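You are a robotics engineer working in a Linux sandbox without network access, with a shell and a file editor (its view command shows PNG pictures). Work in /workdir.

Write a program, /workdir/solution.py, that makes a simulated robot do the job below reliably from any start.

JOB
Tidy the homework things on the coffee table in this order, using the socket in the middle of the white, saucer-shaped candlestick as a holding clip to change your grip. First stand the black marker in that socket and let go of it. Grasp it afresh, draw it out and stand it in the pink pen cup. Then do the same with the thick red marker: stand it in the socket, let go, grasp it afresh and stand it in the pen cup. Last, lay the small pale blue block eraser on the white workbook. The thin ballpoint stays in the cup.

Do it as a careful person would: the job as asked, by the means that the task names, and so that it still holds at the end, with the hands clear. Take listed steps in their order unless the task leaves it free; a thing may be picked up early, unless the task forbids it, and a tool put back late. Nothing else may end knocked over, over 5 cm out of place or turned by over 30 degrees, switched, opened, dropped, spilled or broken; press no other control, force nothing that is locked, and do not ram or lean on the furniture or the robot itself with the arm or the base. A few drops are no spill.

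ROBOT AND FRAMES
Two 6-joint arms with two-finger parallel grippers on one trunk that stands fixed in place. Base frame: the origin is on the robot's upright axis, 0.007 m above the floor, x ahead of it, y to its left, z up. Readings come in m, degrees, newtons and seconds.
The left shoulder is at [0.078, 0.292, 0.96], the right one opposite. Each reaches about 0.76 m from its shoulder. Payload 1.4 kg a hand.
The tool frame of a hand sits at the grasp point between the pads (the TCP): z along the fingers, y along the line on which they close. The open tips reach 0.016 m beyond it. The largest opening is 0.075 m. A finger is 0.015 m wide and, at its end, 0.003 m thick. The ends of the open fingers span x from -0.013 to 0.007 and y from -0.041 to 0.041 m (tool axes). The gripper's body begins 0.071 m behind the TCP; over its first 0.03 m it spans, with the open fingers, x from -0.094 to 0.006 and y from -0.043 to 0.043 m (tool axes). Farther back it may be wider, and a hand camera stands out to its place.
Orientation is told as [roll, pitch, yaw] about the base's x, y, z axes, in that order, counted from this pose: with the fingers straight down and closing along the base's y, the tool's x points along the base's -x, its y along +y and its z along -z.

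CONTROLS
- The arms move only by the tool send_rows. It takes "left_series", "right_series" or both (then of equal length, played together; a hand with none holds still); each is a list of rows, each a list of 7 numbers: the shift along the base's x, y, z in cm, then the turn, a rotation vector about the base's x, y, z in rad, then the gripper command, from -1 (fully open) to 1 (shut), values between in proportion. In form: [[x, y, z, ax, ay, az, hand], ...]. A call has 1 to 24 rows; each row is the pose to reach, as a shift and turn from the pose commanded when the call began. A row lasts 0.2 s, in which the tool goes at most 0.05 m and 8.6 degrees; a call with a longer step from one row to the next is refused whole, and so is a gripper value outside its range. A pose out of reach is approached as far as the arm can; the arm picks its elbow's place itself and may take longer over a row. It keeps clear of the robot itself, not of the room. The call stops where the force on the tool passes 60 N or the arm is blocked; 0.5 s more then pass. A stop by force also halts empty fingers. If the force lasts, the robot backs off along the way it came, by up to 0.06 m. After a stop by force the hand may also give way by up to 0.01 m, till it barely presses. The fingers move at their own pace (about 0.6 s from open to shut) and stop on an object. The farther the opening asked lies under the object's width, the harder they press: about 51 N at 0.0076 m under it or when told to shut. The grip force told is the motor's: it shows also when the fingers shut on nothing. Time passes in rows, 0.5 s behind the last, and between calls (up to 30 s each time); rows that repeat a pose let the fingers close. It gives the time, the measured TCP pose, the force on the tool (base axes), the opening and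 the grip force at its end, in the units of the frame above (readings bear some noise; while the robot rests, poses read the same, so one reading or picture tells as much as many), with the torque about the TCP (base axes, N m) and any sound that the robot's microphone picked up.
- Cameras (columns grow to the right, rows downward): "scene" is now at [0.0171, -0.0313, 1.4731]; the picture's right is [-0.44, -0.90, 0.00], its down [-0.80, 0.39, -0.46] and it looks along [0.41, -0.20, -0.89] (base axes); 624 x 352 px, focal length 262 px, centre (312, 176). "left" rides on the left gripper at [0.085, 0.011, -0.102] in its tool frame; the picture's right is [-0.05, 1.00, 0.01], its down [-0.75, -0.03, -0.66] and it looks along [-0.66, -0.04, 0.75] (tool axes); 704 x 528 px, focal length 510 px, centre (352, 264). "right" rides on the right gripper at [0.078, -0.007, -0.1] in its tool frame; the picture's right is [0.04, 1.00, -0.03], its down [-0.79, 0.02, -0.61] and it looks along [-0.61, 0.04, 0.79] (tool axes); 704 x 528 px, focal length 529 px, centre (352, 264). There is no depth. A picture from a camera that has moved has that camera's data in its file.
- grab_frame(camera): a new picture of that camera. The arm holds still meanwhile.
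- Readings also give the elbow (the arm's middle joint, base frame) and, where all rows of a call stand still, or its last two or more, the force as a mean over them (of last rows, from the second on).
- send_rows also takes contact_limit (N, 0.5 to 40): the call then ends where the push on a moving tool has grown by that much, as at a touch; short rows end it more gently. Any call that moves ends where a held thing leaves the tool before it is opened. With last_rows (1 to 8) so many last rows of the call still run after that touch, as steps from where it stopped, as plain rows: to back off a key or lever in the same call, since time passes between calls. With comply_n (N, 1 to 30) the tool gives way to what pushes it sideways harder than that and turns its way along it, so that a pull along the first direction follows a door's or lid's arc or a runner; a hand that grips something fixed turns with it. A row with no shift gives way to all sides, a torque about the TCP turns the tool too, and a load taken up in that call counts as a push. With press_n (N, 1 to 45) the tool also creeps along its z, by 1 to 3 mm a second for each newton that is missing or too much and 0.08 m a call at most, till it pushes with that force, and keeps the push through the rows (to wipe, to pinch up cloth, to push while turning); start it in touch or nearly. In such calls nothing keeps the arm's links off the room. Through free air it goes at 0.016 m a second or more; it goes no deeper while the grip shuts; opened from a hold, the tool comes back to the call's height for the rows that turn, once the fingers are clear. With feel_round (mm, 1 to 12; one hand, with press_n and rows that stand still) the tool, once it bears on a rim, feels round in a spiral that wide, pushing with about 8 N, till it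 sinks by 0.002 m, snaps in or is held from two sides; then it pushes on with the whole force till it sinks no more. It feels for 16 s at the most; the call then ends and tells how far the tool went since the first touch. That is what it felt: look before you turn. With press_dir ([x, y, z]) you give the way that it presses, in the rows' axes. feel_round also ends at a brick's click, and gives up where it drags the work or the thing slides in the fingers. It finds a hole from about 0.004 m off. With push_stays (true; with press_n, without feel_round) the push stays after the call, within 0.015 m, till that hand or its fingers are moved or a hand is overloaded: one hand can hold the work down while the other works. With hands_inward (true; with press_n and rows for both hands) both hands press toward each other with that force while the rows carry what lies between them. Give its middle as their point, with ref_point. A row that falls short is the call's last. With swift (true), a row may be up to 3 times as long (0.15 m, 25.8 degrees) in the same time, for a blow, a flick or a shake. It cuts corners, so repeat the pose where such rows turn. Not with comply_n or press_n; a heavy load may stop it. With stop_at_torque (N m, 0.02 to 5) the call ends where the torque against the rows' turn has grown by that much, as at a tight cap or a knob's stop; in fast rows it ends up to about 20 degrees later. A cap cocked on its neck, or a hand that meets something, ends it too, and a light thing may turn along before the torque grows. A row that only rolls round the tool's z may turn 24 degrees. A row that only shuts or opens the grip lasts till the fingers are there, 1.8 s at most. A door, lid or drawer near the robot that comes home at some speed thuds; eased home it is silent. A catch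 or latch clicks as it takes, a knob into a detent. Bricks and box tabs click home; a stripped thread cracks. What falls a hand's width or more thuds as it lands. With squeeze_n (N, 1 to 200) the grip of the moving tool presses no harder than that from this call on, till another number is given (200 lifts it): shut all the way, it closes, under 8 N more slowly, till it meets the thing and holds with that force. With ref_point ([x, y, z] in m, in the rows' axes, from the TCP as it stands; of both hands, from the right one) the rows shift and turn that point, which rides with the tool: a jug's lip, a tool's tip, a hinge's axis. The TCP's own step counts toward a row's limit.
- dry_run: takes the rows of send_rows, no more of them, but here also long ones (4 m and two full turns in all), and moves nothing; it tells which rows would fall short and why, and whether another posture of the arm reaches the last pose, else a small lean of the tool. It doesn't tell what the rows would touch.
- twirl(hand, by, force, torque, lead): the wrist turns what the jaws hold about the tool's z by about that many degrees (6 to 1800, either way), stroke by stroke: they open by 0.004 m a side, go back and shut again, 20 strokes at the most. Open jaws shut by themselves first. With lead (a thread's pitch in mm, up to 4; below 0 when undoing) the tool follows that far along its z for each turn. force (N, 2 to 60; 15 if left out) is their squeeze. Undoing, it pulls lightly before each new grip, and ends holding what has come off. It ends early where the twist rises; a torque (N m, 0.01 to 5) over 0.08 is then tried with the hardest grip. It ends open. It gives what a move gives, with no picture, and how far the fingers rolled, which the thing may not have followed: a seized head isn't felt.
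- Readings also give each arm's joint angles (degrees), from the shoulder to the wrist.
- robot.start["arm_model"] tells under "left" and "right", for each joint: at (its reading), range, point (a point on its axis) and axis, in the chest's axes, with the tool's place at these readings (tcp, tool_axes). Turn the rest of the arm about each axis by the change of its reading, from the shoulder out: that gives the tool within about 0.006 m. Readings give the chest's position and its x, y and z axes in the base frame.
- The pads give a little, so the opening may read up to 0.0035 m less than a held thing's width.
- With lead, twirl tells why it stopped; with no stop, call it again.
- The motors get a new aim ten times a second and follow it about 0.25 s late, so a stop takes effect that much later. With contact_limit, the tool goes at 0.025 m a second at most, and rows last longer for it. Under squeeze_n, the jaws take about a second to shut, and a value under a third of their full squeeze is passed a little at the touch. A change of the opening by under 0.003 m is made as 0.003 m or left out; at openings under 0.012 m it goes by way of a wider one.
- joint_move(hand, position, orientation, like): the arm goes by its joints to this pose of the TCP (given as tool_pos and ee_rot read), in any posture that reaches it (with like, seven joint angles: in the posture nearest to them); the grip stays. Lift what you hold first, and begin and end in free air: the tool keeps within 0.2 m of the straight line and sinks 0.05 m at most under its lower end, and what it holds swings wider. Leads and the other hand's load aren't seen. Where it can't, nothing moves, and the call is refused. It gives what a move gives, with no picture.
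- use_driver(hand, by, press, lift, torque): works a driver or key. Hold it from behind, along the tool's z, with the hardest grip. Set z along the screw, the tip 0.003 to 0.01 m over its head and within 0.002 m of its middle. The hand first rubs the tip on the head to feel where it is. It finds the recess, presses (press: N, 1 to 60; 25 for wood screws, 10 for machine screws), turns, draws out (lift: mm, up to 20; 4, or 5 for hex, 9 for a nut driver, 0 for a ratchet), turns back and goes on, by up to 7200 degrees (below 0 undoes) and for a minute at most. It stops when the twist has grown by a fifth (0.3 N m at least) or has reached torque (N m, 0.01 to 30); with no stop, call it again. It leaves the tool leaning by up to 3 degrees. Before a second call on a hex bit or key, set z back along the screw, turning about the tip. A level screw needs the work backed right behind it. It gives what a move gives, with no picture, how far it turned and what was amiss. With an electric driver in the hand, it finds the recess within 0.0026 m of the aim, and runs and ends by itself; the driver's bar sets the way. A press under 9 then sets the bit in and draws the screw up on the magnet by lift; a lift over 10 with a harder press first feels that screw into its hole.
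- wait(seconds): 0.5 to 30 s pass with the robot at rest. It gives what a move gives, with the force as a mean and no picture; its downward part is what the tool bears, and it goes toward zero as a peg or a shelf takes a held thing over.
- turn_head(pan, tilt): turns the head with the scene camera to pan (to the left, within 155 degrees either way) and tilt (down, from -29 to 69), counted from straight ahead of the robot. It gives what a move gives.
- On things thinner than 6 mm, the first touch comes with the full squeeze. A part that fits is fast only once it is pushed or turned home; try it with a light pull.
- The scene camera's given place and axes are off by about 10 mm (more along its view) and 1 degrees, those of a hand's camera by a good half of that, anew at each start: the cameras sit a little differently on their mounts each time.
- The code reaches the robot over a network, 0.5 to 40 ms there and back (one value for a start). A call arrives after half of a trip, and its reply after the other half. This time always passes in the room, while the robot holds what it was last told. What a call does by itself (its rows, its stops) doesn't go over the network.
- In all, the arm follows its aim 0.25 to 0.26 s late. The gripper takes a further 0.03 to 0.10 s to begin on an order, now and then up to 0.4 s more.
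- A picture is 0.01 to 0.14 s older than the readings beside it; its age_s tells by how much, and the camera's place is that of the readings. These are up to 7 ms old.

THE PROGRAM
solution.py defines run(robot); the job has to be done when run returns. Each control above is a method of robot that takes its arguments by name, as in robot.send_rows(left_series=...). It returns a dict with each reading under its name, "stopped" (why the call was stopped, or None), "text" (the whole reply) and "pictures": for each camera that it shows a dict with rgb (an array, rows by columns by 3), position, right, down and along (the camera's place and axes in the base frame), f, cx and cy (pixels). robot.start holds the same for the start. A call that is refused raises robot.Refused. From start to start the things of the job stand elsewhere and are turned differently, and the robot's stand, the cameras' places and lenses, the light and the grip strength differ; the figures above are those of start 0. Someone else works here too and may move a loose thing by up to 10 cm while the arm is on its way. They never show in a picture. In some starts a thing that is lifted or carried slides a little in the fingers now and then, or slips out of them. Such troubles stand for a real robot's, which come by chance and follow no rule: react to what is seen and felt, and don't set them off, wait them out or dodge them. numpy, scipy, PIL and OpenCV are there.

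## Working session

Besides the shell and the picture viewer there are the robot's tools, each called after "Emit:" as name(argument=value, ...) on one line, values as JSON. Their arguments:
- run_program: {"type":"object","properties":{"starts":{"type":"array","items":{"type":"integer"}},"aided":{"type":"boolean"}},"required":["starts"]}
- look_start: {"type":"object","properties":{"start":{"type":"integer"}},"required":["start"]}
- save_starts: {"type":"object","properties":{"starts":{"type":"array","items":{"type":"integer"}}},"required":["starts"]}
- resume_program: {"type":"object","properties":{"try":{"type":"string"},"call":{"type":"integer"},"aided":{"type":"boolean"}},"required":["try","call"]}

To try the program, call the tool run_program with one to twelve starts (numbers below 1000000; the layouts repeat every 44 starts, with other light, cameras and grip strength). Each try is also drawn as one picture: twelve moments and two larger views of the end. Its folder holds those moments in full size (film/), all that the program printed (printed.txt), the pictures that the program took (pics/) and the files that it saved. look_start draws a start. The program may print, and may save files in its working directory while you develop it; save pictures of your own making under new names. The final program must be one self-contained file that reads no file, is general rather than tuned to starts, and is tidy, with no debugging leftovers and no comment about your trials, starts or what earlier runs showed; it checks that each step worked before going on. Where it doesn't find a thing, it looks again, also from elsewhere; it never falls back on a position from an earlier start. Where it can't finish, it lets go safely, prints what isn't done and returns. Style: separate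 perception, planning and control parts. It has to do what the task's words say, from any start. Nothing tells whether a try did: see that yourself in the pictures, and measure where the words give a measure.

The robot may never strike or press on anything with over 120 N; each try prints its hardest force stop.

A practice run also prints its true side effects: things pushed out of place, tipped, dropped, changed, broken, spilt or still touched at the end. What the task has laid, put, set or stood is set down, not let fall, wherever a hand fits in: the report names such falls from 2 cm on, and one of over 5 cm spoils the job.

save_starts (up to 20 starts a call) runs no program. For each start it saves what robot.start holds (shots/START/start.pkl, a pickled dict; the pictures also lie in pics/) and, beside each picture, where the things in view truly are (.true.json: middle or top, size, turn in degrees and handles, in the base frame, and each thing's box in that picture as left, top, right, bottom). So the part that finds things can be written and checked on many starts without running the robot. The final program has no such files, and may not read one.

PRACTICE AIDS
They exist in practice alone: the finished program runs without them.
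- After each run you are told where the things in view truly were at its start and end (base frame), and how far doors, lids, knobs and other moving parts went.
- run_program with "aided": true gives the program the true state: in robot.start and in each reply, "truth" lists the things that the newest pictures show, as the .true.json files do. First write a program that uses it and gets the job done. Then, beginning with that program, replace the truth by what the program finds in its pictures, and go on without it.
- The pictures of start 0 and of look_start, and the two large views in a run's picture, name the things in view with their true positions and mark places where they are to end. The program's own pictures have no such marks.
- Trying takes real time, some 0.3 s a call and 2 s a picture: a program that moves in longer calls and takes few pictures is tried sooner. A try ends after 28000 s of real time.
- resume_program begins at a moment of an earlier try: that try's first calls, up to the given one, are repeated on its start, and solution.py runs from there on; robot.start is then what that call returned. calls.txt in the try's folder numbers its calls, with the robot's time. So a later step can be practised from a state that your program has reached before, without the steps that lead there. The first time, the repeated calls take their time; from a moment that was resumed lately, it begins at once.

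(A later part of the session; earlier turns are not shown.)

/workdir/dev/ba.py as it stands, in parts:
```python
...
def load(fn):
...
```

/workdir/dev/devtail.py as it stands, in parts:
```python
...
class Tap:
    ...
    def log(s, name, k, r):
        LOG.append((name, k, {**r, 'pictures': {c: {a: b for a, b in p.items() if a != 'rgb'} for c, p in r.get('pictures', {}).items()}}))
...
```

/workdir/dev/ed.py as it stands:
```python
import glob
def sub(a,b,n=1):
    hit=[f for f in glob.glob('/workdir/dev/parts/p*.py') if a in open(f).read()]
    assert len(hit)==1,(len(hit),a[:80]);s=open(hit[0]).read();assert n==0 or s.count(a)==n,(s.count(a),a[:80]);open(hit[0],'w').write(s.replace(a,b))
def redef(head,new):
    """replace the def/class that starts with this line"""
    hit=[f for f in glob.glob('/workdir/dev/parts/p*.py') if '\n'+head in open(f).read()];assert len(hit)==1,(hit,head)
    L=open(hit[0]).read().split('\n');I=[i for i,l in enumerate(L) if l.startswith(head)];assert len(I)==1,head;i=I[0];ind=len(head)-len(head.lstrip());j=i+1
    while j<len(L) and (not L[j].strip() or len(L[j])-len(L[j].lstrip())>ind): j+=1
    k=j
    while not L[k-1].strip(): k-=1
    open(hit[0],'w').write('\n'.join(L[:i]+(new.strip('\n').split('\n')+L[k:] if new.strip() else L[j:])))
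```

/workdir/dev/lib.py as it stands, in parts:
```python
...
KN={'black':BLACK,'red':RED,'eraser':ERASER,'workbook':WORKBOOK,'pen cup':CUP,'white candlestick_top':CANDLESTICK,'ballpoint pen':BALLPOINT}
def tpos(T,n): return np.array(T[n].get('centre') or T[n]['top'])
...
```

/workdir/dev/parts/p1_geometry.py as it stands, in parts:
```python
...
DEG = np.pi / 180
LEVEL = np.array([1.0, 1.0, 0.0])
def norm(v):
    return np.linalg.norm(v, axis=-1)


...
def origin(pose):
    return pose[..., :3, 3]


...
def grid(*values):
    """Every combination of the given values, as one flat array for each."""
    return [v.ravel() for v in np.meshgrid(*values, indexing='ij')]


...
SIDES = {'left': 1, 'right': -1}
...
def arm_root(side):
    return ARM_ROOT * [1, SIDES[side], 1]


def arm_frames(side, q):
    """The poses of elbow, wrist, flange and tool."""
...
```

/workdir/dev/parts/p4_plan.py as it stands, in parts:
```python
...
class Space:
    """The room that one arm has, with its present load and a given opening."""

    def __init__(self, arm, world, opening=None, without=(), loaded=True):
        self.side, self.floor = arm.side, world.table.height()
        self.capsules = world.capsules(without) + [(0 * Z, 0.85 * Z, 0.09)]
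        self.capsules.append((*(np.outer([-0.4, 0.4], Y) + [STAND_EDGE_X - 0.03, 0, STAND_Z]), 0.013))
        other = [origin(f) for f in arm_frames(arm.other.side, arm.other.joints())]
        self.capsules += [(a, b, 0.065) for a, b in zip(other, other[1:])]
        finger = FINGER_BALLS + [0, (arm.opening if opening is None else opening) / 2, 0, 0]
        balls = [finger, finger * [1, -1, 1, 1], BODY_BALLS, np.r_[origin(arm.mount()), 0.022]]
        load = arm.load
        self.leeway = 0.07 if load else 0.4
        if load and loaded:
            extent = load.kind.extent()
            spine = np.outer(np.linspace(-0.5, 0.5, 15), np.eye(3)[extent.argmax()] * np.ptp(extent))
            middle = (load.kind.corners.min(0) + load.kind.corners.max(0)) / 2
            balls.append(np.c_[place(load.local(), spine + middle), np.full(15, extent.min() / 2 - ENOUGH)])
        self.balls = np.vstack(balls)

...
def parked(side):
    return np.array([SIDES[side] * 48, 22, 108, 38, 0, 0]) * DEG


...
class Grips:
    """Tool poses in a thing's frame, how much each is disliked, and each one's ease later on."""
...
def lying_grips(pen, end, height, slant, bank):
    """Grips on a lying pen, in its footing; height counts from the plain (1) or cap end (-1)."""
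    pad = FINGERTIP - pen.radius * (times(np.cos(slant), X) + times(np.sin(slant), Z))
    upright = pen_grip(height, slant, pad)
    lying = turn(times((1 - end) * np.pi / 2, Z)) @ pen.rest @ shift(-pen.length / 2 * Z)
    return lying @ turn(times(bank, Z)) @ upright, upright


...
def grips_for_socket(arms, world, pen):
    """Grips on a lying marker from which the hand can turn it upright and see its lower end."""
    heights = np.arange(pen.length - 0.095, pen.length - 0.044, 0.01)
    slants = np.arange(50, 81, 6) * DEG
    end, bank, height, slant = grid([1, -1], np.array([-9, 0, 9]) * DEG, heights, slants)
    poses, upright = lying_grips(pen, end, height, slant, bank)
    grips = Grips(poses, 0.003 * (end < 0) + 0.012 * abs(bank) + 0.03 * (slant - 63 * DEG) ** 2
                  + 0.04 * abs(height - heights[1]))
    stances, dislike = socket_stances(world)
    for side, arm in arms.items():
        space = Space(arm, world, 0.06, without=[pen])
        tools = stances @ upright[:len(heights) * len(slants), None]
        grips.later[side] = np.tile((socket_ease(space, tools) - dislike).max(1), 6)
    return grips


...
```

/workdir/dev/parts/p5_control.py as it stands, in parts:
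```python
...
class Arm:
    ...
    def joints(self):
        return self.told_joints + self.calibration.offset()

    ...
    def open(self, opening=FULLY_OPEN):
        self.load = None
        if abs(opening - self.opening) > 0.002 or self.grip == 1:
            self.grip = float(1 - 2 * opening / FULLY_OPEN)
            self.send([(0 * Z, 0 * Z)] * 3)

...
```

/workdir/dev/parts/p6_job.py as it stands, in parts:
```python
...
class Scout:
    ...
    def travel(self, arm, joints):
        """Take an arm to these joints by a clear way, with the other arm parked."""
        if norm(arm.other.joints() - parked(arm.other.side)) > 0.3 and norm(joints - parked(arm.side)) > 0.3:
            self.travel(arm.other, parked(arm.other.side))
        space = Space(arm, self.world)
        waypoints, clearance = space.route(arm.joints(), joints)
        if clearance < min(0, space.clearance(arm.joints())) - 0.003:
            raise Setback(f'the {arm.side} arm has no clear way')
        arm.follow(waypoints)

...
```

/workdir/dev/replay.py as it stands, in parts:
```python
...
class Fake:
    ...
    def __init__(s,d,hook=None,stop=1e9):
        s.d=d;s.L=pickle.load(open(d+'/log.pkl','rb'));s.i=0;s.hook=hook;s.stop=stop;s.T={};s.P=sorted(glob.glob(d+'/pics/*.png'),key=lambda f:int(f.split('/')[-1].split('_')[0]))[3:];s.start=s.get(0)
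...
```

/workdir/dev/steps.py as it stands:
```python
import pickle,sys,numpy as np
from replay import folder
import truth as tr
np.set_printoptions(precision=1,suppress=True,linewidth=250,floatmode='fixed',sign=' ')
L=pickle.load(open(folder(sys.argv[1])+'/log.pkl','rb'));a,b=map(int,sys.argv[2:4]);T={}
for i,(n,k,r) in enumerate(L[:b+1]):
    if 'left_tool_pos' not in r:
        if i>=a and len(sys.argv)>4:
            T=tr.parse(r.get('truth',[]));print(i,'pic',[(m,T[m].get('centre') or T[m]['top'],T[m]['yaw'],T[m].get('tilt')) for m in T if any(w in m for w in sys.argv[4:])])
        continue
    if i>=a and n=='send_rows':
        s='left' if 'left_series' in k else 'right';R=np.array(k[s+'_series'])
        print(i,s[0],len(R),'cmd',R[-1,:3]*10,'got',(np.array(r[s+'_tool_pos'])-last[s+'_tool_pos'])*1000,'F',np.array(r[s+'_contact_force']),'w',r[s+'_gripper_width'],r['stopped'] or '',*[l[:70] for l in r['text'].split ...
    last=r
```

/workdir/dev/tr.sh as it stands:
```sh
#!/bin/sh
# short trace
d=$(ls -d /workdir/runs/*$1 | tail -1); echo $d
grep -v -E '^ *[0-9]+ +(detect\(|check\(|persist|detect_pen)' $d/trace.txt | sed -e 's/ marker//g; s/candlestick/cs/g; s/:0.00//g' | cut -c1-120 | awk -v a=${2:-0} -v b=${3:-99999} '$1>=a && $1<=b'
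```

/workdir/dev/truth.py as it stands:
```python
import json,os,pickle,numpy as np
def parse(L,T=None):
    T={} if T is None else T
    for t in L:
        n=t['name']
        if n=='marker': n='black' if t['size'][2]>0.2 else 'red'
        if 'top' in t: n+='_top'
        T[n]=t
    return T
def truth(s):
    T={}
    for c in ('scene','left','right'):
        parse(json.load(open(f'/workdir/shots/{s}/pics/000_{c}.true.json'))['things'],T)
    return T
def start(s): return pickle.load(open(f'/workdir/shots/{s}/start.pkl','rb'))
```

View /workdir/dev/m.png

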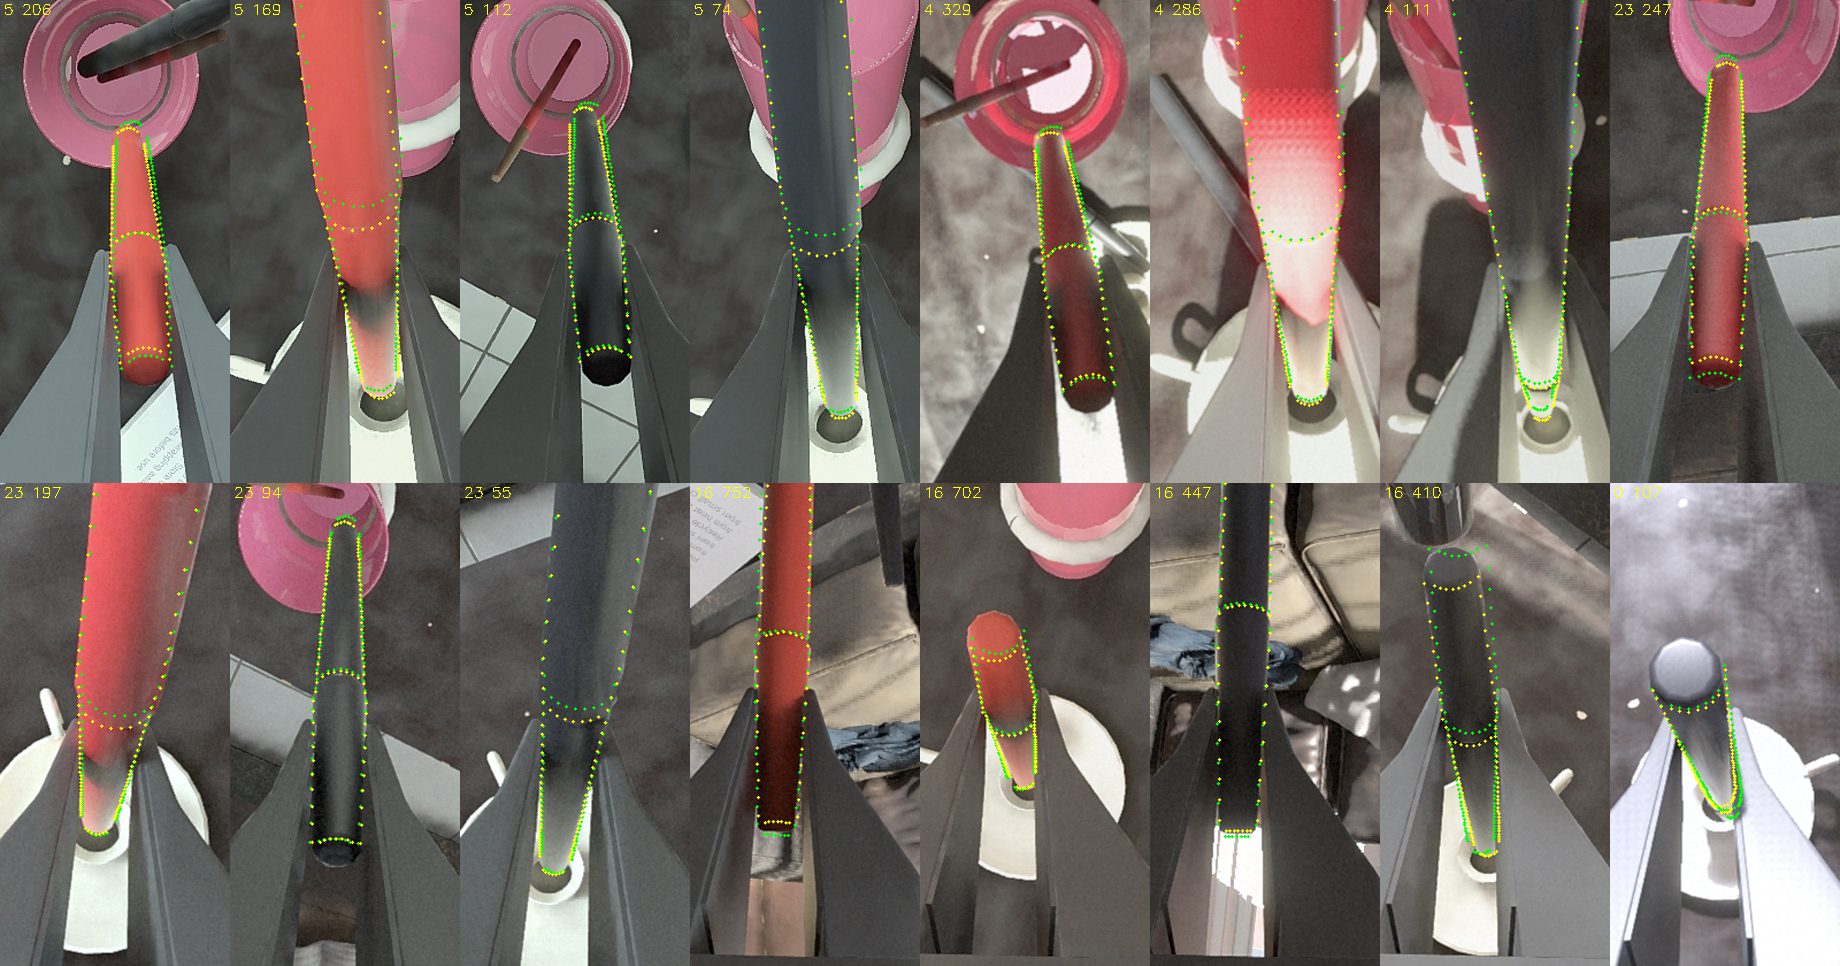

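```bash
cd /workdir/dev; export OMP_NUM_THREADS=1; ./tr.sh 012_start2 0 2000 | grep -n -E "!!|grasp" | cut -c1-110 | head -40; cat ../runs/012_start2/printed.txt | head -20
```

```text
18: 66   grasp(right black:0.44)
27: 96   grasp(right black:0.44)
36:125   grasp(right black:0.41)
45:151   grasp(right black:0.47)
54:181   grasp(right black:0.38)
63:210   grasp(right black:0.45)
72:234   grasp(right black:0.46)
81:262   grasp(right black:0.41)
90:290   grasp(right black:0.47)
99:318   grasp(right black:0.45)
108:349   grasp(right black:0.48)
117:378   grasp(right black:0.40)
126:405   grasp(right black:0.48)
135:433   grasp(right black:0.46)
137:450  advance_marker(black) !! the right arm has no clear way
149:466   grasp(right black:0.47)
151:482  advance_marker(black) !! the black slipped out of the fingers
158:494   grasp(right black:0.42)
166:514   grasp(right black:0.45)
175:543   grasp(right black:0.43)
184:571   grasp(right black:0.49)
Trying again: the right arm has no clear way.
Trying again: the black marker slipped out of the fingers.
Not done, as too many attempts: stand the black marker in the cup; stand the red marker in the cup; lay the eraser on the workbook.
```

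```bash
cd /workdir/dev; export OMP_NUM_THREADS=1; ./tr.sh 012_start2 420 495;  python steps.py 012_start2 456 490 black | cut -c1-150
```

```text
/workdir/runs/012_start2
420  advance_marker(black) -> False
420   locate(black)
420    find(black) -> True
422   plan_pick(black) -> -0.0061 left
422   plan_relay(black) -> -0.0011 right
424   track_pen(black) -> True
428   touch_down(right) -> -0.0004
433   grasp(right black:0.46)
437   touch_down(right) -> 0.0021
450  advance_marker(black) !! the right arm has no clear way
450   locate(black)
450    find(black) -> True
453   plan_pick(black) -> -0.0431 left
453   plan_relay(black) -> -0.0051 right
453  advance_marker(black) -> False
453   locate(black)
453    find(black) -> True
455   plan_pick(black) -> -0.0072 left
455   plan_relay(black) -> -0.0024 right
457   track_pen(black) -> True
461   touch_down(right) -> 0.0003
466   grasp(right black:0.47)
470   touch_down(right) -> 0.0015
482  advance_marker(black) !! the black slipped out of the fingers
482   locate(black)
482    find(black) -> True
484   plan_pick(black) -> -0.0073 left
484   plan_relay(black) -> 0.0047 right
486   track_pen(black) -> True
490   touch_down(right) -> -0.0034
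494   grasp(right black:0.42)
456 r 24 cmd [ 11.6   8.3 -95.6] got [ 11.0  11.5 -95.0] F [ 0.1  2.0  0.8] w 0.075 
457 pic [('black', [0.553, 0.028, 0.461], 112.0, 90)]
458 r 3 cmd [ 0.0  0.0  0.0] got [ 0.1 -0.1  0.0] F [ 1.3  1.3  1.1] w 0.036 
459 r 4 cmd [  4.0  -2.1 -18.1] got [  3.0  -1.3 -18.3] F [-0.7 -0.2  1.5] w 0.036 
460 r 3 cmd [ -1.7   1.4 -14.4] got [ -2.2   0.0 -14.6] F [-6.1 -4.2  6.3] w 0.036 
461 r 4 cmd [  2.9  -1.1 -18.5] got [  3.4   0.9 -19.1] F [-5.4 -2.2  4.5] w 0.036 
462 r 2 cmd [-0.5 -0.1 -3.0] got [ 0.7  0.5 -3.7] F [ 1.0  1.8 -1.4] w 0.036 
463 r 2 cmd [-0.7 -0.3 -3.0] got [-0.7 -0.8 -2.7] F [-4.9 -3.9  5.4] w 0.036 
464 r 2 cmd [-0.4  0.1 -3.0] got [ 0.1  0.3 -1.4] F [-5.2 -3.4  5.3] w 0.036 
465 r 2 cmd [-0.4 -0.0 -3.0] got [ 0.8  1.1 -0.3] F [-5.2 -3.6  7.1] w 0.036 
466 r 2 cmd [-0.1 -0.1  3.9] got [-0.5  0.2  0.3] F [ 6.5  5.1 -3.2] w 0.0358 
467 r 4 cmd [ 0.0  0.0  0.0] got [ 0.4 -0.4  0.0] F [ 4.3  5.0 -0.5] w 0.013 
468 r 6 cmd [  7.2   5.5  62.7] got [-4.6 -3.4 46.9] F [ 6.9  5.1 -9.7] w 0.013 
469 r 15 cmd [-137.4 -107.3   -5.6] got [-129.9 -105.4    8.9] F [-1.0 -1.6  2.7] w 0.013 
470 r 4 cmd [  0.5  -0.2 -25.1] got [  0.8   0.7 -26.7] F [-0.8 -1.5  3.1] w 0.013 
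471 r 2 cmd [-0.0  0.0 -8.4] got [-0.7  0.0 -8.8] F [-1.4  0.4  2.7] w 0.013 
472 r 2 cmd [ 0.3  0.0 -5.7] got [ 0.3  0.5 -5.4] F [-0.8 -1.3  4.0] w 0.013 
473 r 2 cmd [ 0.2 -0.2 -4.1] got [ 0.6  0.0 -4.0] F [-0.9  0.6  2.6] w 0.013 
474 r 2 cmd [-0.1 -0.2 -3.0] got [-0.3 -0.2 -2.7] F [-1.6 -0.3  3.1] w 0.013 
475 r 2 cmd [ 0.1 -0.1 -3.0] got [ 0.5  0.0 -2.9] F [-0.9 -0.3  2.5] w 0.013 
476 r 2 cmd [-0.1 -0.1 -3.0] got [-0.7  0.0 -4.0] F [-0.4 -0.2  2.7] w 0.013 
477 r 2 cmd [ 0.2 -0.0 -3.0] got [ 1.0  0.5 -1.4] F [-1.8  0.0  4.5] w 0.013 
478 r 2 cmd [-0.2 -0.2 -3.0] got [-0.1 -0.1 -0.2] F [-3.3 -0.8  8.9] w 0.013 
479 r 2 cmd [-0.1 -0.1  3.8] got [ 0.2  0.1  0.2] F [-1.7 -1.6  4.7] w 0.013 
480 r 3 cmd [ 0.0  0.0  0.0] got [ 1.3  2.4  0.5] F [-1.6  0.6  1.8] w 0.0309 
481 r 6 cmd [  3.5   2.9  67.7] got [-2.3 -2.7 58.6] F [ 0.8  1.3 -3.2] w 0.0309 
482 r 3 cmd [ 0.0  0.0  0.0] got [-1.0 -1.4 -0.5] F [-0.1 -0.7 -2.7] w 0.075 
483 r 19 cmd [ 23.8 -41.4  33.2] got [ 21.5 -40.4  32.3] F [-2.4  0.1 -0.2] w 0.075 
484 pic [('black', [0.425, -0.091, 0.461], 88.0, 90)]
485 r 20 cmd [-31.6  38.3 -42.3] got [-23.1  41.2 -32.7] F [-1.9 -1.2  1.5] w 0.075 
486 pic [('black', [0.425, -0.091, 0.461], 88.0, 90)]
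487 r 3 cmd [ 0.0  0.0  0.0] got [ 0.0  0.6  0.2] F [-1.6 -2.6  3.0] w 0.036 
488 r 4 cmd [  4.1   5.7 -20.0] got [  6.5   6.4 -18.5] F [ 0.0  0.2  1.4] w 0.036 
489 r 3 cmd [ -4.7  -6.0 -14.3] got [ -8.8  -8.4 -16.0] F [-1.1 -0.7  3.9] w 0.036 
490 r 4 cmd [  6.7   5.1 -17.7] got [  8.1   6.9 -17.3] F [-1.4 -0.3  2.1] w 0.036 
```

```bash
cd /workdir/dev; export OMP_NUM_THREADS=1;  python steps.py 012_start2 491 504 black | cut -c1-190; python - <<'E'
import pickle
L=pickle.load(open('/workdir/runs/012_start2/log.pkl','rb'))
for i in (496,497): print(L[i][2]['text'][:500])
E
cat ../runs/012_start2/calls.txt | sed -n 490,500p | cut -c1-200
```

```text
491 r 2 cmd [-0.9 -0.8 -3.0] got [-2.1 -0.8 -3.5] F [-1.0 -1.8  4.5] w 0.036 
492 r 2 cmd [-0.3 -0.5 -3.0] got [ 0.7 -0.2 -1.1] F [-2.1 -1.4  7.0] w 0.0358 
493 r 2 cmd [-0.6 -0.4 -3.0] got [-0.1 -0.1 -0.2] F [-3.3 -2.4  9.8] w 0.0358 
494 r 2 cmd [-0.1 -0.1  4.1] got [ 0.4  0.0  0.4] F [-0.6  0.0  3.4] w 0.0358 
495 r 4 cmd [ 0.0  0.0  0.0] got [ 0.5  1.0  0.1] F [-0.2  1.0  2.1] w 0.013 
496 r 6 cmd [  3.5   3.3  57.9] got [-2.5 -2.9 48.7] F [ 0.1 -0.8 -0.5] w 0.0 stopped in row 6 (right hand): the held thing left the tool; the commanded pose is now the measured one
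497 r 3 cmd [ 0.0  0.0  0.0] got [-0.1  0.1  0.0] F [ 0.1 -0.1 -0.2] w 0.0749 
498 r 15 cmd [-20.3   0.3 275.9] got [-19.6  -2.3 269.7] F [ 2.1  1.0 -1.7] w 0.0749 
499 pic [('black', [0.42, -0.093, 0.461], 89.0, 90)]
500 r 10 cmd [  38.2   13.3 -237.9] got [  40.0   17.8 -228.6] F [-7.3 -7.5  7.3] w 0.0749 
501 pic [('black', [0.42, -0.093, 0.461], 89.0, 90)]
502 r 21 cmd [ 14.2 -19.1 -23.0] got [  7.7 -24.0 -31.1] F [ 1.9  2.3 -3.3] w 0.0749 
503 pic [('black', [0.42, -0.093, 0.461], 89.0, 90)]
504 r 3 cmd [ 0.0  0.0  0.0] got [ 0.0 -0.1 -0.1] F [ 1.2  1.9 -3.5] w 0.0358 
t: 756.9
left_tool_pos: [0.269, 0.5325, 0.8017]
left_ee_rot: [-0.9, -9.5, 47.5]
left_contact_force: [1.1, 0.1, 0.0]
left_ft_torque: [0.01, 0.0, 0.02]
left_gripper_width: 0.075
left_grip_force: 0.0
left_joint angles: [-48.5, 22.3, 0.0, 120.3, 27.9, 88.9, -1.0]
left_elbow: [0.1399, 0.39, 1.2039]
right_tool_pos: [0.3862, -0.0768, 0.5297]
right_ee_rot: [-7.9, -38.2, 1.0]
right_contact_force: [0.1, -0.8, -0.5]
right_ft_torque: [0.01, 0.01, 0.02]
right_gripper_width: 0.0
right_grip_force: 44.0
right_j
t: 758.5
left_tool_pos: [0.2689, 0.5326, 0.8017]
left_ee_rot: [-0.9, -9.5, 47.5]
left_contact_force: [-0.6, -0.2, -0.4]
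left_mean force: [0.11, 0.0, -0.08]
left_ft_torque: [-0.01, -0.02, -0.03]
left_gripper_width: 0.075
left_grip_force: 0.0
left_joint angles: [-48.5, 22.3, 0.0, 120.3, 27.9, 88.9, -1.0]
left_elbow: [0.1399, 0.39, 1.2039]
right_tool_pos: [0.3861, -0.0767, 0.5297]
right_ee_rot: [-7.9, -38.2, 1.0]
right_contact_force: [0.1, -0.1, -0.2]
right_mean force: [-0.11, 0.04, 0.16]
right_ft_
490 749.5 s send_rows
491 750.4 s send_rows
492 751.4 s send_rows
493 752.3 s send_rows
494 753.2 s send_rows
495 754.8 s send_rows
496 756.9 s send_rows
497 758.5 s send_rows
498 762.0 s send_rows
499 762.1 s grab_frame
500 765.6 s send_rows
```

```bash
cd /workdir/dev; cat t_plan.py; echo ------; cat t_re.py; echo -----; cat t_stand.py; echo ----; cat t_pen.py
```

```text
from lib import *
class R: pass
def setup(s):
    T=tr.truth(s);r=R();r.start=tr.start(s);A={k:Arm(r,k) for k in SIDES};A['left'].other=A['right'];A['right'].other=A['left']
    for k,a in A.items(): a.told_joints=parked(k)
    W=World();W.table.error.value[0]=T['coffee table']['foot_top_z'][1]-.43
    for n,k in KN.items():
        if k is BALLPOINT or n not in T: continue
        W.things[k]=W.resting(k,tpos(T,n),np.radians(T[n]['yaw']-(90 if n in('red','black','eraser') else 0)),.001);W.supported.append(tpos(T,n))
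    W.supported+=list(W.things[CANDLESTICK].corners())
    return T,A,W
if __name__=='__main__':
  for s in range(int(sys.argv[1]),44,2):
    T,A,W=setup(s);o=f'{s:2d}';t=time.time()
    for k in (BLACK,RED,ERASER):
        if k not in W.things: continue
        g=grips_for_workbook(A,W) if k is ERASER else grips_for_socket(A,W,k)
        m,a,G=plan_pick(A,W,k,g);o+=f' | {a.side[0]}{m*1000:5.1f} {"D" if G[0,0]<0 and k is not ERASER else " "}{np.degrees(np.arcsin(-G[2,2])):2.0f}'
        if m<.004:
            m,a,G,S=plan_relay(A,W,k,g);o+=f' relay {a.side[0]}{m*1000:4.1f}'
        else:o+=' '*12
        if k is not ERASER:
            W.things[k]=W.standing(k,CANDLESTICK,.005*Z,unit(Z+.22*heading(s)),True);m,a,G=plan_regrasp(A,W,k);o+=f' re {a.side[0]}{m*1000:4.1f} {np.degrees(np.arccos(-G[2,2])):2.0f}';del W.things[k]
    print(o,'%.0fs'%(time.time()-t))
------
from t_plan import *
for s in (16,10,37,4):
    T,A,W=setup(s);pen=BLACK;W.things[pen]=W.standing(pen,CANDLESTICK,.005*Z,Z,True)
    d=unit((tpos(T,'ballpoint pen')-tpos(T,'pen cup'))*LEVEL);W.things[BALLPOINT]=W.standing(BALLPOINT,CUP,-.016*d+.004*Z,unit(Z+.41*d),True)
    slants = np.array([-55, -40, -25, -12, 0, 10, 20, 32, 44, 56, 66]) * DEG
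    upright = pen_grip(pen.length - 0.026 + 0 * slants, slants, np.array([-0.004, 0, 0.004]))
    grips = turn(times(np.arange(0, 360, 10) * DEG, Z)) @ upright[:, None];foot = lower_end(W.things[pen]);stances, dislike = cup_stances(W, pen)
    print(s,tpos(T,'pen cup')*100,np.unique(dislike)*1000)
    for arm in A.values():
        later = (cup_ease(arm, W, pen, stances, upright[:, None]) - dislike).max(1)
        now = Space(arm, W, 0.045, without=[pen]).ease(foot @ grips, foot @ grips @ shift(-0.06 * Z), shift(origin(foot) + 0.06 * Z) @ grips).max(1)
        print(' ',arm.side,later*1000,now*1000)
-----
from lib import *
ims=[];lab=[];D={(o['run'],o['i']):o for o in data()}
for run,a,b,k,h in [('011_start4',62,64,BALLPOINT,CUP),('011_start4',62,64,BLACK,CUP),('011_start4',62,64,RED,CUP),('011_start4',66,68,BLACK,CANDLESTICK),('011_start4',66,68,RED,CANDLESTICK),('011_start16',59,61,BALLPOINT,CUP),('011_start16',59,61,BLACK,CUP),('011_start16',63,65,BLACK,CANDLESTICK),('011_start16',6,8,BLACK,CANDLESTICK)]:
    V=[Plain(D[run,i]) for i in (a,b)];W=world_of(D[run,b]);t0=time.time();f=W.detect_standing(V,k,h,least=0)
    print(run,a,k.name,[round(c.score,2) for c in W.debug].__repr__().replace('np.float64',''),*[np.r_[pen_edges(f,v)] for v in V],'%.1fs'%(time.time()-t0))
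    if k is RED: continue
    for v in V:
        u=np.clip(v.project(f.position()[None])[0].astype(int),130,1000);ims.append(draw(v,[f])[u[1]-130:u[1]+130,u[0]-130:u[0]+130]);lab.append(f'{run[9:]} {a} {k.name}')
ims.append(cv2.resize(D['011_start16',67]['rgb'],(260,195)));lab.append('67')
mont(ims,cols=6,labels=lab)
----
from lib import *
ims=[];lab=[];n=0
for o in data(sys.argv[2] if len(sys.argv)>2 else '*'):
    name=sys.argv[1];k=KN[name];t=o['T'].get(name)
    if not t or t.get('tilt',0)<85 or o['load']: continue
    v=Plain(o);W=world_of(o);tb=W.resting(k,t['centre']+offset(o),np.radians(t['yaw']-90),.001);vis=Outline(tb,v).visible.mean()
    if vis<.55: continue
    W.things.pop(k,0);t0=time.time();b=W.detect_pen(v,k,tb.position()+.03*X,.15,least=0);dt=time.time()-t0
    d=origin(v.camera())-tb.position();s=f"{o['run'][1:]} {o['i']:3d} vis {vis:.1f} d {norm(d):.2f} el {np.degrees(np.arcsin(unit(d)[2])):.0f} "
    if b is None: print(s,'none');continue
    e=inverse(footing(tb))@footing(b);rest=[c.score for c in W.debug if norm(c.position()-b.position())>.005 or dot(axis(c.pose(),2),axis(b.pose(),2))<0]
    fl,mk=pen_edges(b,v)
    print(s,e[:2,3]*1000,'%.1f'%(turn_of(e)[2]/DEG),'score %.2f next %.2f'%(b.score,max(rest+[0])),fl,mk,'%.1fs'%dt)
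    im=strip(v,b.pose());L=int((125-k.length*500)*3);im[:12,[L,-L]]=(0,255,0);im[[21,63],:25]=(0,255,0);ims.append(im);lab.append(f"        {o['run'][9:]} {o['i']}")
mont(ims,cols=3,scale=.7,labels=lab)
```

View /workdir/dev/lay.png

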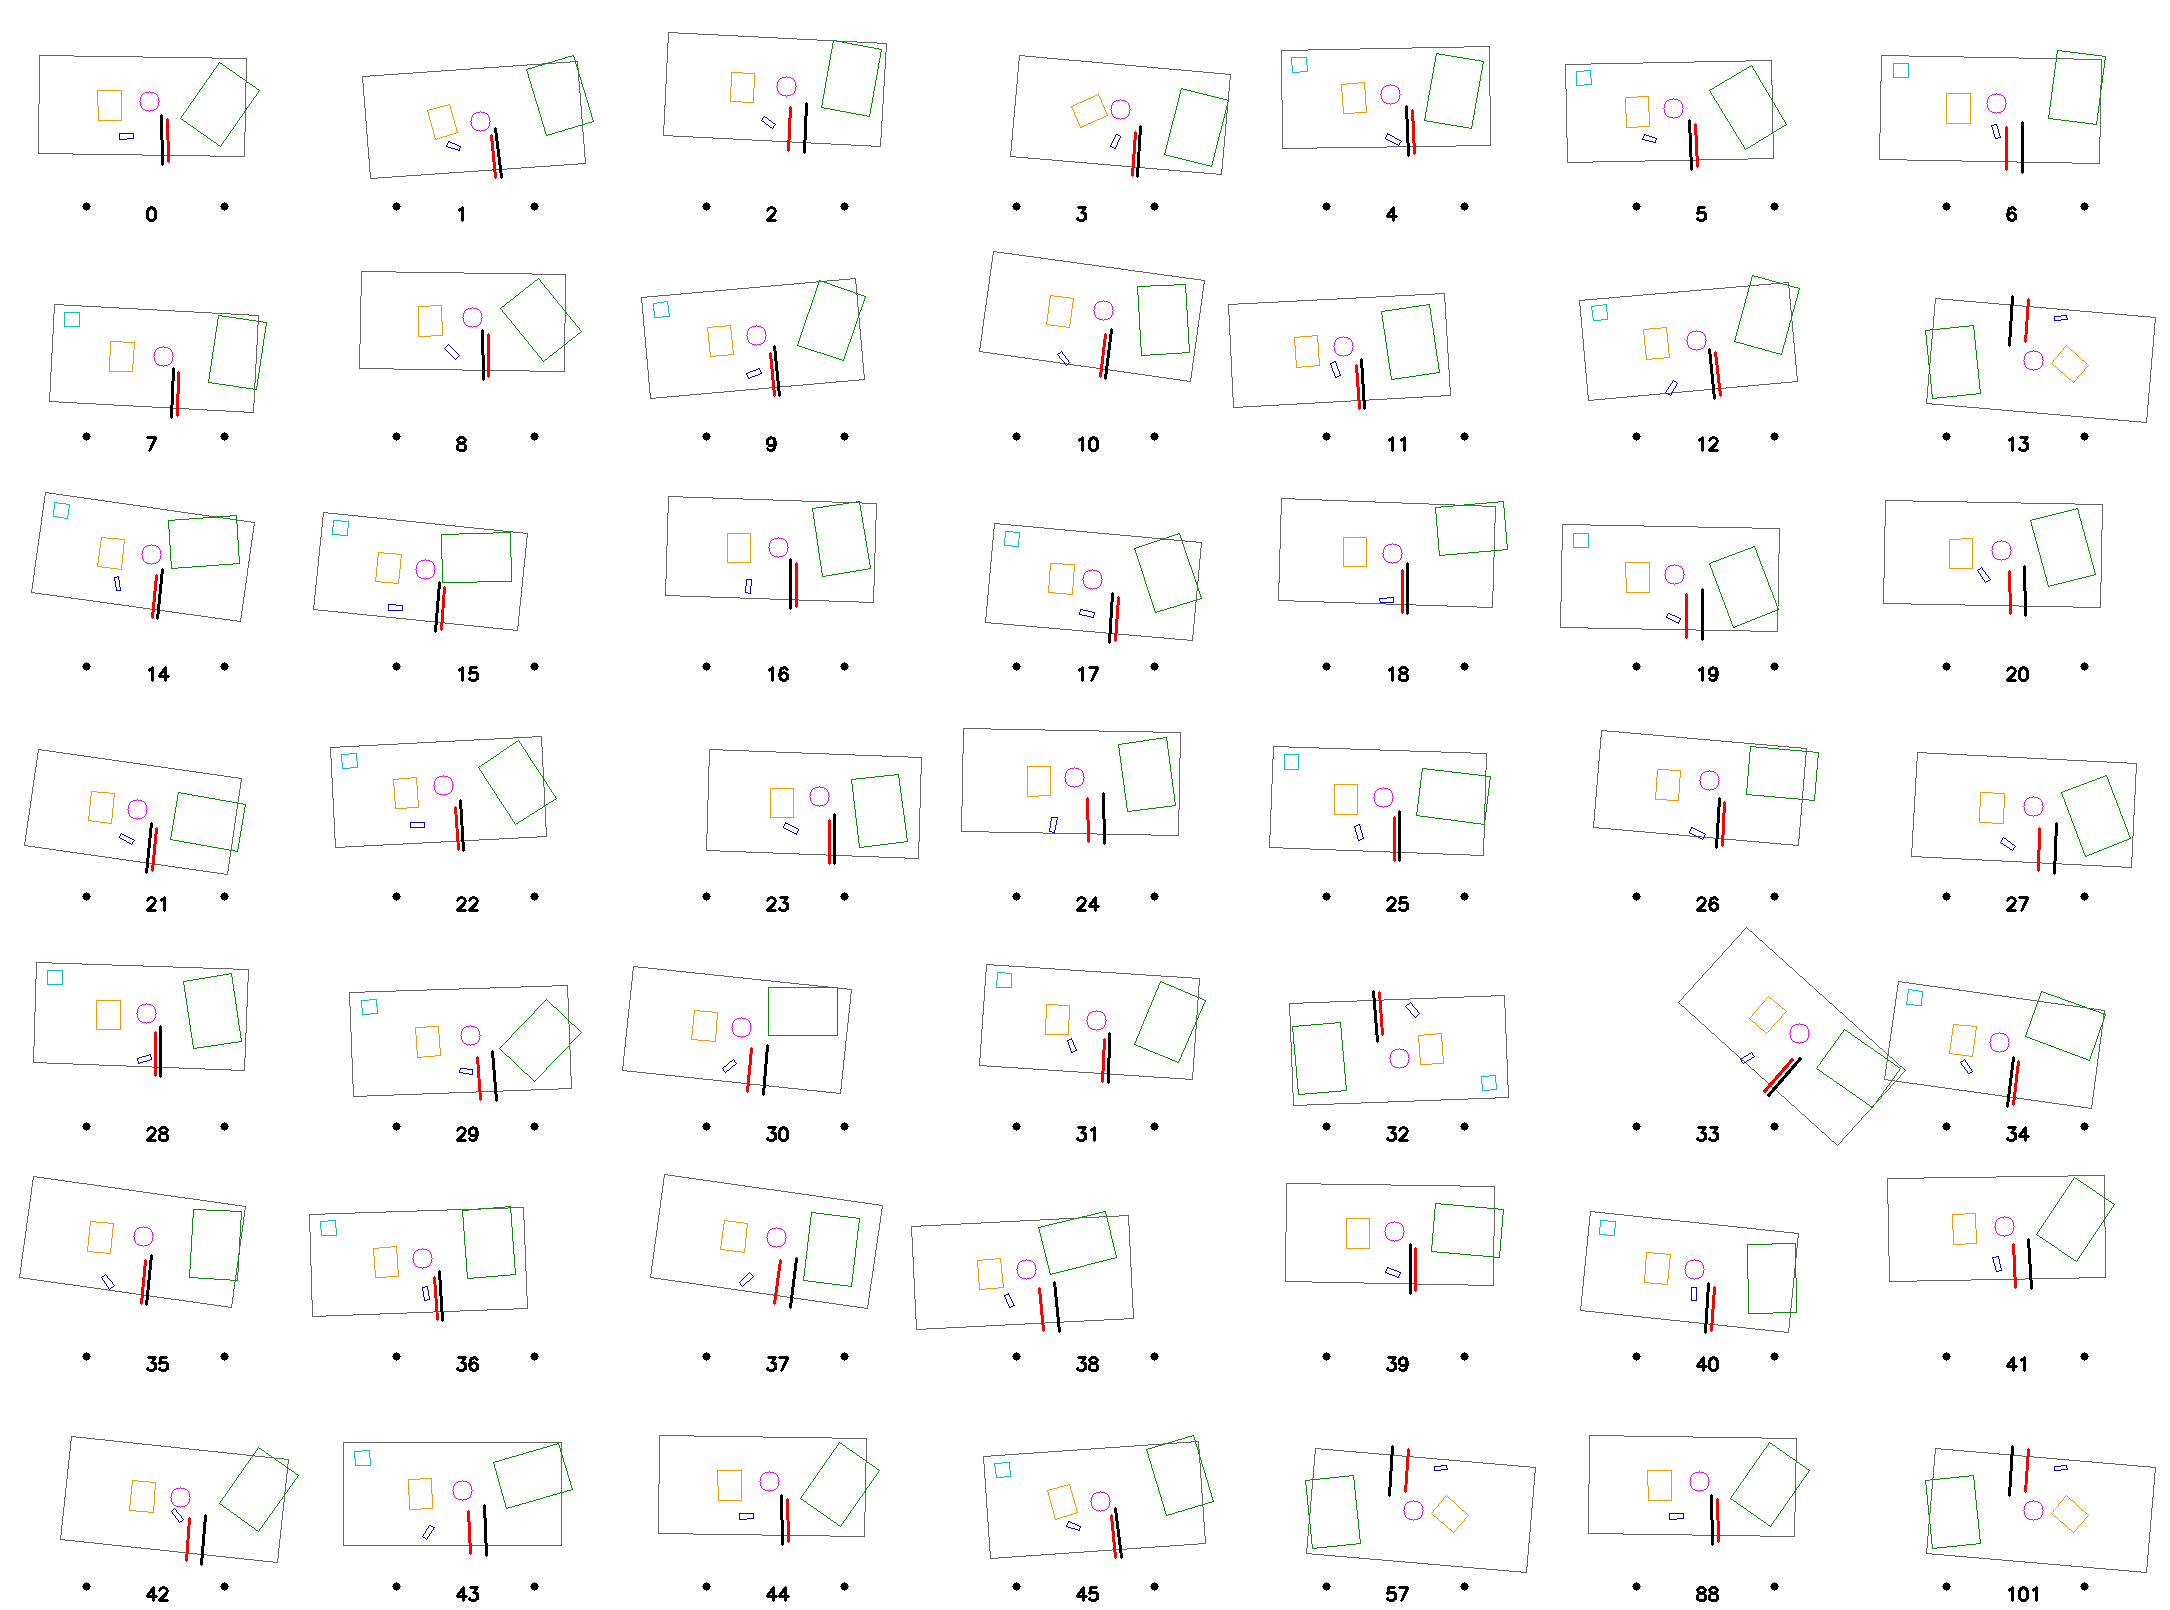

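```bash
cd /workdir/dev; export OMP_NUM_THREADS=1; rm -rf parts_old; cp -r parts parts_old; python - <<'E'
from ed import *
sub("""    def __init__(self, arm, world, opening=None, without=(), loaded=True):""","""    def __init__(self, arm, world, opening=None, without=(), loaded=True, other_stays=False):""")
sub("""        other = [origin(f) for f in arm_frames(arm.other.side, arm.other.joints())]
""","""        joints = arm.other.joints() if other_stays else parked(arm.other.side)
        other = [origin(f) for f in arm_frames(arm.other.side, joints)]
""")
sub("space = Space(arm, self.world)\n","space = Space(arm, self.world, other_stays=True)\n")
sub("""    end, bank, height, slant = grid([1, -1], np.array([-9, 0, 9]) * DEG, heights, slants)
    poses, upright = lying_grips(pen, end, height, slant, bank)
    grips = Grips(poses, 0.003 * (end < 0) + 0.012""","""    end, bank, height, slant = grid([1], np.array([-9, 0, 9]) * DEG, heights, slants)
    poses, upright = lying_grips(pen, end, height, slant, bank)
    grips = Grips(poses, 0.012""")
sub("- dislike).max(1), 6)","- dislike).max(1), 3)")
import truth as tr
T=tr.truth(4);print({k:(v.get('centre'),v.get('size')) for k,v in T.items()})
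print(sorted({tuple(tr.truth(s)['coffee table']['size']) for s in range(44)}))
E
sed -i 's/{np.degrees(np.arccos(-G\[2,2\])):2.0f}/{np.degrees(np.arcsin(G[2,0])):3.0f}/' t_plan.py
python t_plan.py 0 > o0 & python t_plan.py 1 > o1; wait; sort -n o0 o1
```

```text
{'black': ([0.386, -0.055, 0.431], [0.015, 0.015, 0.215]), 'white candlestick_top': (None, [0.022, 0.022]), 'pen cup_top': (None, [0.043, 0.043]), 'red': ([0.383, -0.079, 0.431], [0.015, 0.015, 0.185]), 'eraser': ([0.348, 0.008, 0.438], [0.024, 0.065, 0.028]), 'workbook': ([0.561, -0.257, 0.431], [0.297, 0.21, 0.014]), 'ballpoint pen': ([0.564, 0.022, 0.51], [0.008, 0.008, 0.175]), 'pen cup': ([0.545, 0.02, 0.486], [0.086, 0.084, 0.125]), 'enamel candlestick': ([0.529, 0.179, 0.441], [0.129, 0.101, 0.035]), 'coffee table': ([0.532, 0.039, 0.212], [0.904, 0.429, 0.424]), 'glass': ([0.676, 0.415, 0.489], [0.064, 0.062, 0.13])}
[(0.888, 0.422, 0.416), (0.889, 0.422, 0.417), (0.89, 0.423, 0.417), (0.891, 0.423, 0.418), (0.895, 0.425, 0.419), (0.897, 0.426, 0.42), (0.898, 0.426, 0.421), (0.902, 0.428, 0.423), (0.904, 0.429, 0.424), (0.904, 0.43, 0.424), (0.906, 0.43, 0.425), (0.907, 0.431, 0.425), (0.91, 0.432, 0.426), (0.913, 0.434, 0.428), (0.919, 0.437, 0.431), (0.92, 0.437, 0.431), (0.923, 0.438, 0.432), (0.923, 0.439, 0.433), (0.926, 0.44, 0.434), (0.929, 0.441, 0.435), (0.93, 0.442, 0.436), (0.931, 0.442, 0.436), (0.932, 0.443, 0.437), (0.933, 0.443, 0.437), (0.933, 0.443, 0.438), (0.935, 0.444, 0.438), (0.937, 0.445, 0.439), (0.941, 0.447, 0.441), (0.942, 0.447, 0.442), (0.942, 0.448, 0.442), (0.943, 0.448, 0.442), (0.946, 0.449, 0.443), (0.948, 0.45, 0.444), (0.948, 0.45, 0.445), (0.955, 0.454, 0.448), (0.956, 0.454, 0.448), (0.957, 0.454, 0.449), (0.959, 0.456, 0.45)]
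 0 | l 11.0  62             re l 9.0  10 | l  7.4  61             re l 9.0  10 | r  8.2  50             1s
 1 | r  5.5  50             re l 9.8  10 | r  2.2  49 relay r10.6 re l 9.8  10 | r  9.6  70             2s
 2 | l  5.8  61             re l 3.0 -40 | l 10.6  62             re l 3.0 -40 | r  8.9  60             1s
 3 | r 11.0  62             re r 9.4   0 | r 10.6  56             re r 9.3   0 | r  9.6  70             1s
 4 | l 11.0  62             re l 9.5  10 | l  7.4  61             re l 8.2  20 | r  9.6  70             1s
 5 | l 11.0  62             re l 9.7   0 | l 11.0  62             re l 9.7   0 | r-93.0  77 relay l11.0 2s
 6 | l 11.0  62             re l 9.2  10 | l 11.0  62             re l 9.2  10 | r  8.2  50             1s
 7 | l  1.3  77 relay r 9.7 re l 9.8  10 | l-28.6  72 relay r10.1 re l 9.8  10 3s
 8 | l  8.7  61             re l 3.0 -40 | l-42.8  61 relay r10.3 re l 3.0 -40 | r  8.9  60             2s
 9 | l 11.0  62             re l 9.9  10 | l 11.0  62             re l 9.9  10 | r  9.6  70             1s
10 | l  6.8  55             re r 2.8 -55 | l  8.4  56             re r 2.8 -55 | r  8.9  60             1s
11 | l 11.0  62             re l 9.8  10 | l 11.0  62             re l 9.8  10 | l -4.3  49 relay l-2.7 2s
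12 | l 11.0  62             re l 9.3   0 | l 11.0  62             re l 9.3   0 | r-85.2  50 relay l 9.2 2s
13 | r-120.9  77 relay l 5.3 re r 9.8  10 | r-145.8  77 relay r-15.1 re r 9.8  10 | l-80.2  90 relay l-68.0 4s
14 | l 11.0  62             re l 9.2  10 | l 11.0  62             re l 8.1  20 | r-82.5  70 relay l 9.2 2s
15 | l 11.0  62             re l 9.8  10 | l 11.0  62             re l 9.8  10 | l  4.7  50             1s
16 | l  8.7  61             re l 3.1 -40 | l-12.8  61 relay r10.2 re l 3.1 -40 | r-81.3  90 relay l 8.6 2s
17 | l-16.5  72 relay r 8.5 re l 9.7   0 | l-58.3  66 relay r 8.9 re l 9.6  10 | r 11.0  90             3s
18 | l 11.0  62             re l 4.5  32 | l 11.0  62             re l 3.3 -25 | r  4.7  50             1s
19 | l 11.0  62             re l 9.8   0 | l  9.2  68             re l 9.8   0 | r  6.1  59             1s
20 | l 11.0  62             re l 9.2  10 | l 11.0  62             re l 9.2  10 | r-80.9  90 relay l 9.1 1s
21 | l 10.8  68             re l 9.8  10 | l 10.8  68             re l 9.8  10 | l  1.2  50 relay l11.0 2s
22 | l 11.0  62             re l 9.9  10 | l 11.0  62             re l 9.9  10 | r-84.1  77 relay l 9.8 1s
23 | r 11.0  62             re r 9.8   0 | r 10.6  56             re r 9.8   0 | r 11.0  90             1s
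24 | l  7.4  61             re l 7.9  20 | l 11.0  62             re l 7.9  20 | r-80.9  90 relay l 9.2 1s
25 | l 11.0  62             re l 9.2  10 | l 11.0  62             re l 9.2  10 | r-65.8  49 relay l11.0 2s
26 | l 11.0  62             re l 3.3 -25 | l  7.3  61             re l 3.0 -40 | r  8.2  50             1s
27 | r  5.8  56             re l 9.8  10 | l  5.9  72             re l 9.8  10 | r 11.0  90             1s
28 | l 11.0  62             re l 9.4  10 | l  9.4  62             re l 9.4  10 | r  9.6  70             1s
29 | l -8.6  77 relay r10.4 re l 9.8  10 | l  9.9  74             re l 9.8  10 | r 11.0  90             3s
30 | l 11.0  62             re l 9.7   0 | l 11.0  62             re l 9.7   0 | l  1.3  50 relay l 9.2 2s
31 | l  7.3  66             re l 7.2  56 | l  7.4  61             re l 4.4  32 | r  8.9  60             1s
32 | r-123.7  77 relay l 4.3 re r 9.9  10 | r-131.7  77 relay l-2.3 re r 9.9  10 | l-80.2  90 relay r-2.4 4s
33 | r 10.9  62             re r 9.0  10 | r 11.0  62             re r 8.9  10 | r 11.0  90             1s
34 | l 10.4  68             re l 9.8  10 | l 10.4  68             re l 9.8  10 | r-85.9  69 relay l11.0 2s
35 | l 11.0  62             re l 8.2  20 | l 11.0  62             re l 8.2  20 | r-80.6  90 relay l10.3 1s
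36 | l 11.0  62             re l 9.8  10 | l 11.0  62             re l 9.8  10 | l  1.3  50 relay l 9.0 2s
37 | l 11.0  62             re l 3.1 -40 | l 11.0  62             re l 3.1 -40 | r-80.2  90 relay l11.0 2s
38 | l 11.0  62             re l 9.8   0 | l 11.0  62             re l 9.8   0 | l  6.7  60             1s
39 | l  8.4  55             re l 3.0 -40 | l  5.6  55             re l 3.0 -40 | r  8.2  50             0s
40 | l 10.8  68             re l 9.8  10 | l 10.8  68             re l 9.8  10 | r  8.2  50             1s
41 | l  9.8  56             re l 3.1 -40 | l  9.8  56             re l 3.1 -40 | r  6.0  50             0s
42 | r  9.6  56             re l 9.4  10 | r  8.1  50             re l 9.4  10 | r -8.8  77 relay r-6.4 2s
43 | l  7.0  66             re l 9.7   0 | l 11.0  62             re l 9.8   0 | r-81.6  70 relay l11.0 2s
```

```bash
cd /workdir/dev; export OMP_NUM_THREADS=1; python - <<'E'
from t_plan import *
for s in (13,32,11,42):
    T=tr.truth(s);print(s,{k:((v.get('centre') or v['top']),v['yaw']) for k,v in T.items() if k in KN}, 'eraser reach',[round(norm(tpos(T,'eraser')-arm_root(a)),3) for a in SIDES])
print(sorted(round(norm((tpos(T,'glass')-tpos(T,'white candlestick_top'))*LEVEL),2).item() for T in map(tr.truth,range(44)) if 'glass' in T))
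print({k for s in range(44) for k in tr.truth(s)})
print([ (tr.truth(s)['eraser']['size'],tr.truth(s)['eraser']['tilt']) for s in (0,44,88,13,57,101,1,45)])
E
```

```text
13 {'black': ([0.562, 0.018, 0.449], 87.0), 'white candlestick_top': ([0.381, -0.23, 0.447], -132.0), 'red': ([0.563, -0.052, 0.449], 87.0), 'eraser': ([0.574, -0.199, 0.454], 5.0), 'workbook': ([0.381, 0.268, 0.448], 6.0), 'ballpoint pen': ([0.376, -0.093, 0.528], 127.0), 'pen cup': ([0.391, -0.08, 0.504], 128.0)} eraser reach [np.float64(0.877), np.float64(0.728)]
32 {'black': ([0.537, 0.084, 0.447], 94.0), 'white candlestick_top': ([0.408, -0.157, 0.445], -176.0), 'red': ([0.551, 0.062, 0.447], 94.0), 'eraser': ([0.566, -0.078, 0.454], 132.0), 'workbook': ([0.354, 0.33, 0.447], -175.0), 'ballpoint pen': ([0.363, -0.038, 0.527], -160.0), 'pen cup': ([0.356, -0.02, 0.503], -159.0)} eraser reach [np.float64(0.809), np.float64(0.749)]
11 {'black': ([0.287, 0.138, 0.457], -86.0), 'white candlestick_top': ([0.415, 0.381, 0.454], 4.0), 'red': ([0.273, 0.16, 0.457], -86.0), 'eraser': ([0.35, 0.259, 0.463], 112.0), 'workbook': ([0.47, -0.067, 0.456], -172.0), 'ballpoint pen': ([0.467, 0.225, 0.536], -86.0), 'pen cup': ([0.448, 0.223, 0.512], -86.0)} eraser reach [np.float64(0.577), np.float64(0.802)]
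42 {'black': ([0.262, -0.211, 0.446], -94.0), 'white candlestick_top': ([0.438, 0.055, 0.444], -4.0), 'red': ([0.263, -0.142, 0.446], -94.0), 'eraser': ([0.367, -0.096, 0.451], -52.0), 'workbook': ([0.481, -0.451, 0.446], -35.0), 'ballpoint pen': ([0.463, -0.098, 0.525], -60.0), 'pen cup': ([0.447, -0.109, 0.501], -59.0)} eraser reach [np.float64(0.714), np.float64(0.628)]
[0.28, 0.28, 0.28, 0.28, 0.28, 0.29, 0.29, 0.29, 0.29, 0.29, 0.29, 0.29, 0.3, 0.3, 0.3, 0.3, 0.3, 0.3, 0.3, 0.31]
{'coffee table', 'workbook', 'enamel candlestick', 'ballpoint pen', 'white candlestick_top', 'eraser', 'red', 'pen cup', 'black', 'glass', 'pen cup_top'}
[([0.023, 0.062, 0.027], 0), ([0.023, 0.062, 0.027], 0), ([0.023, 0.062, 0.027], 0), ([0.021, 0.056, 0.024], 0), ([0.021, 0.056, 0.024], 0), ([0.021, 0.056, 0.024], 0), ([0.021, 0.057, 0.025], 0), ([0.021, 0.057, 0.025], 0)]
```

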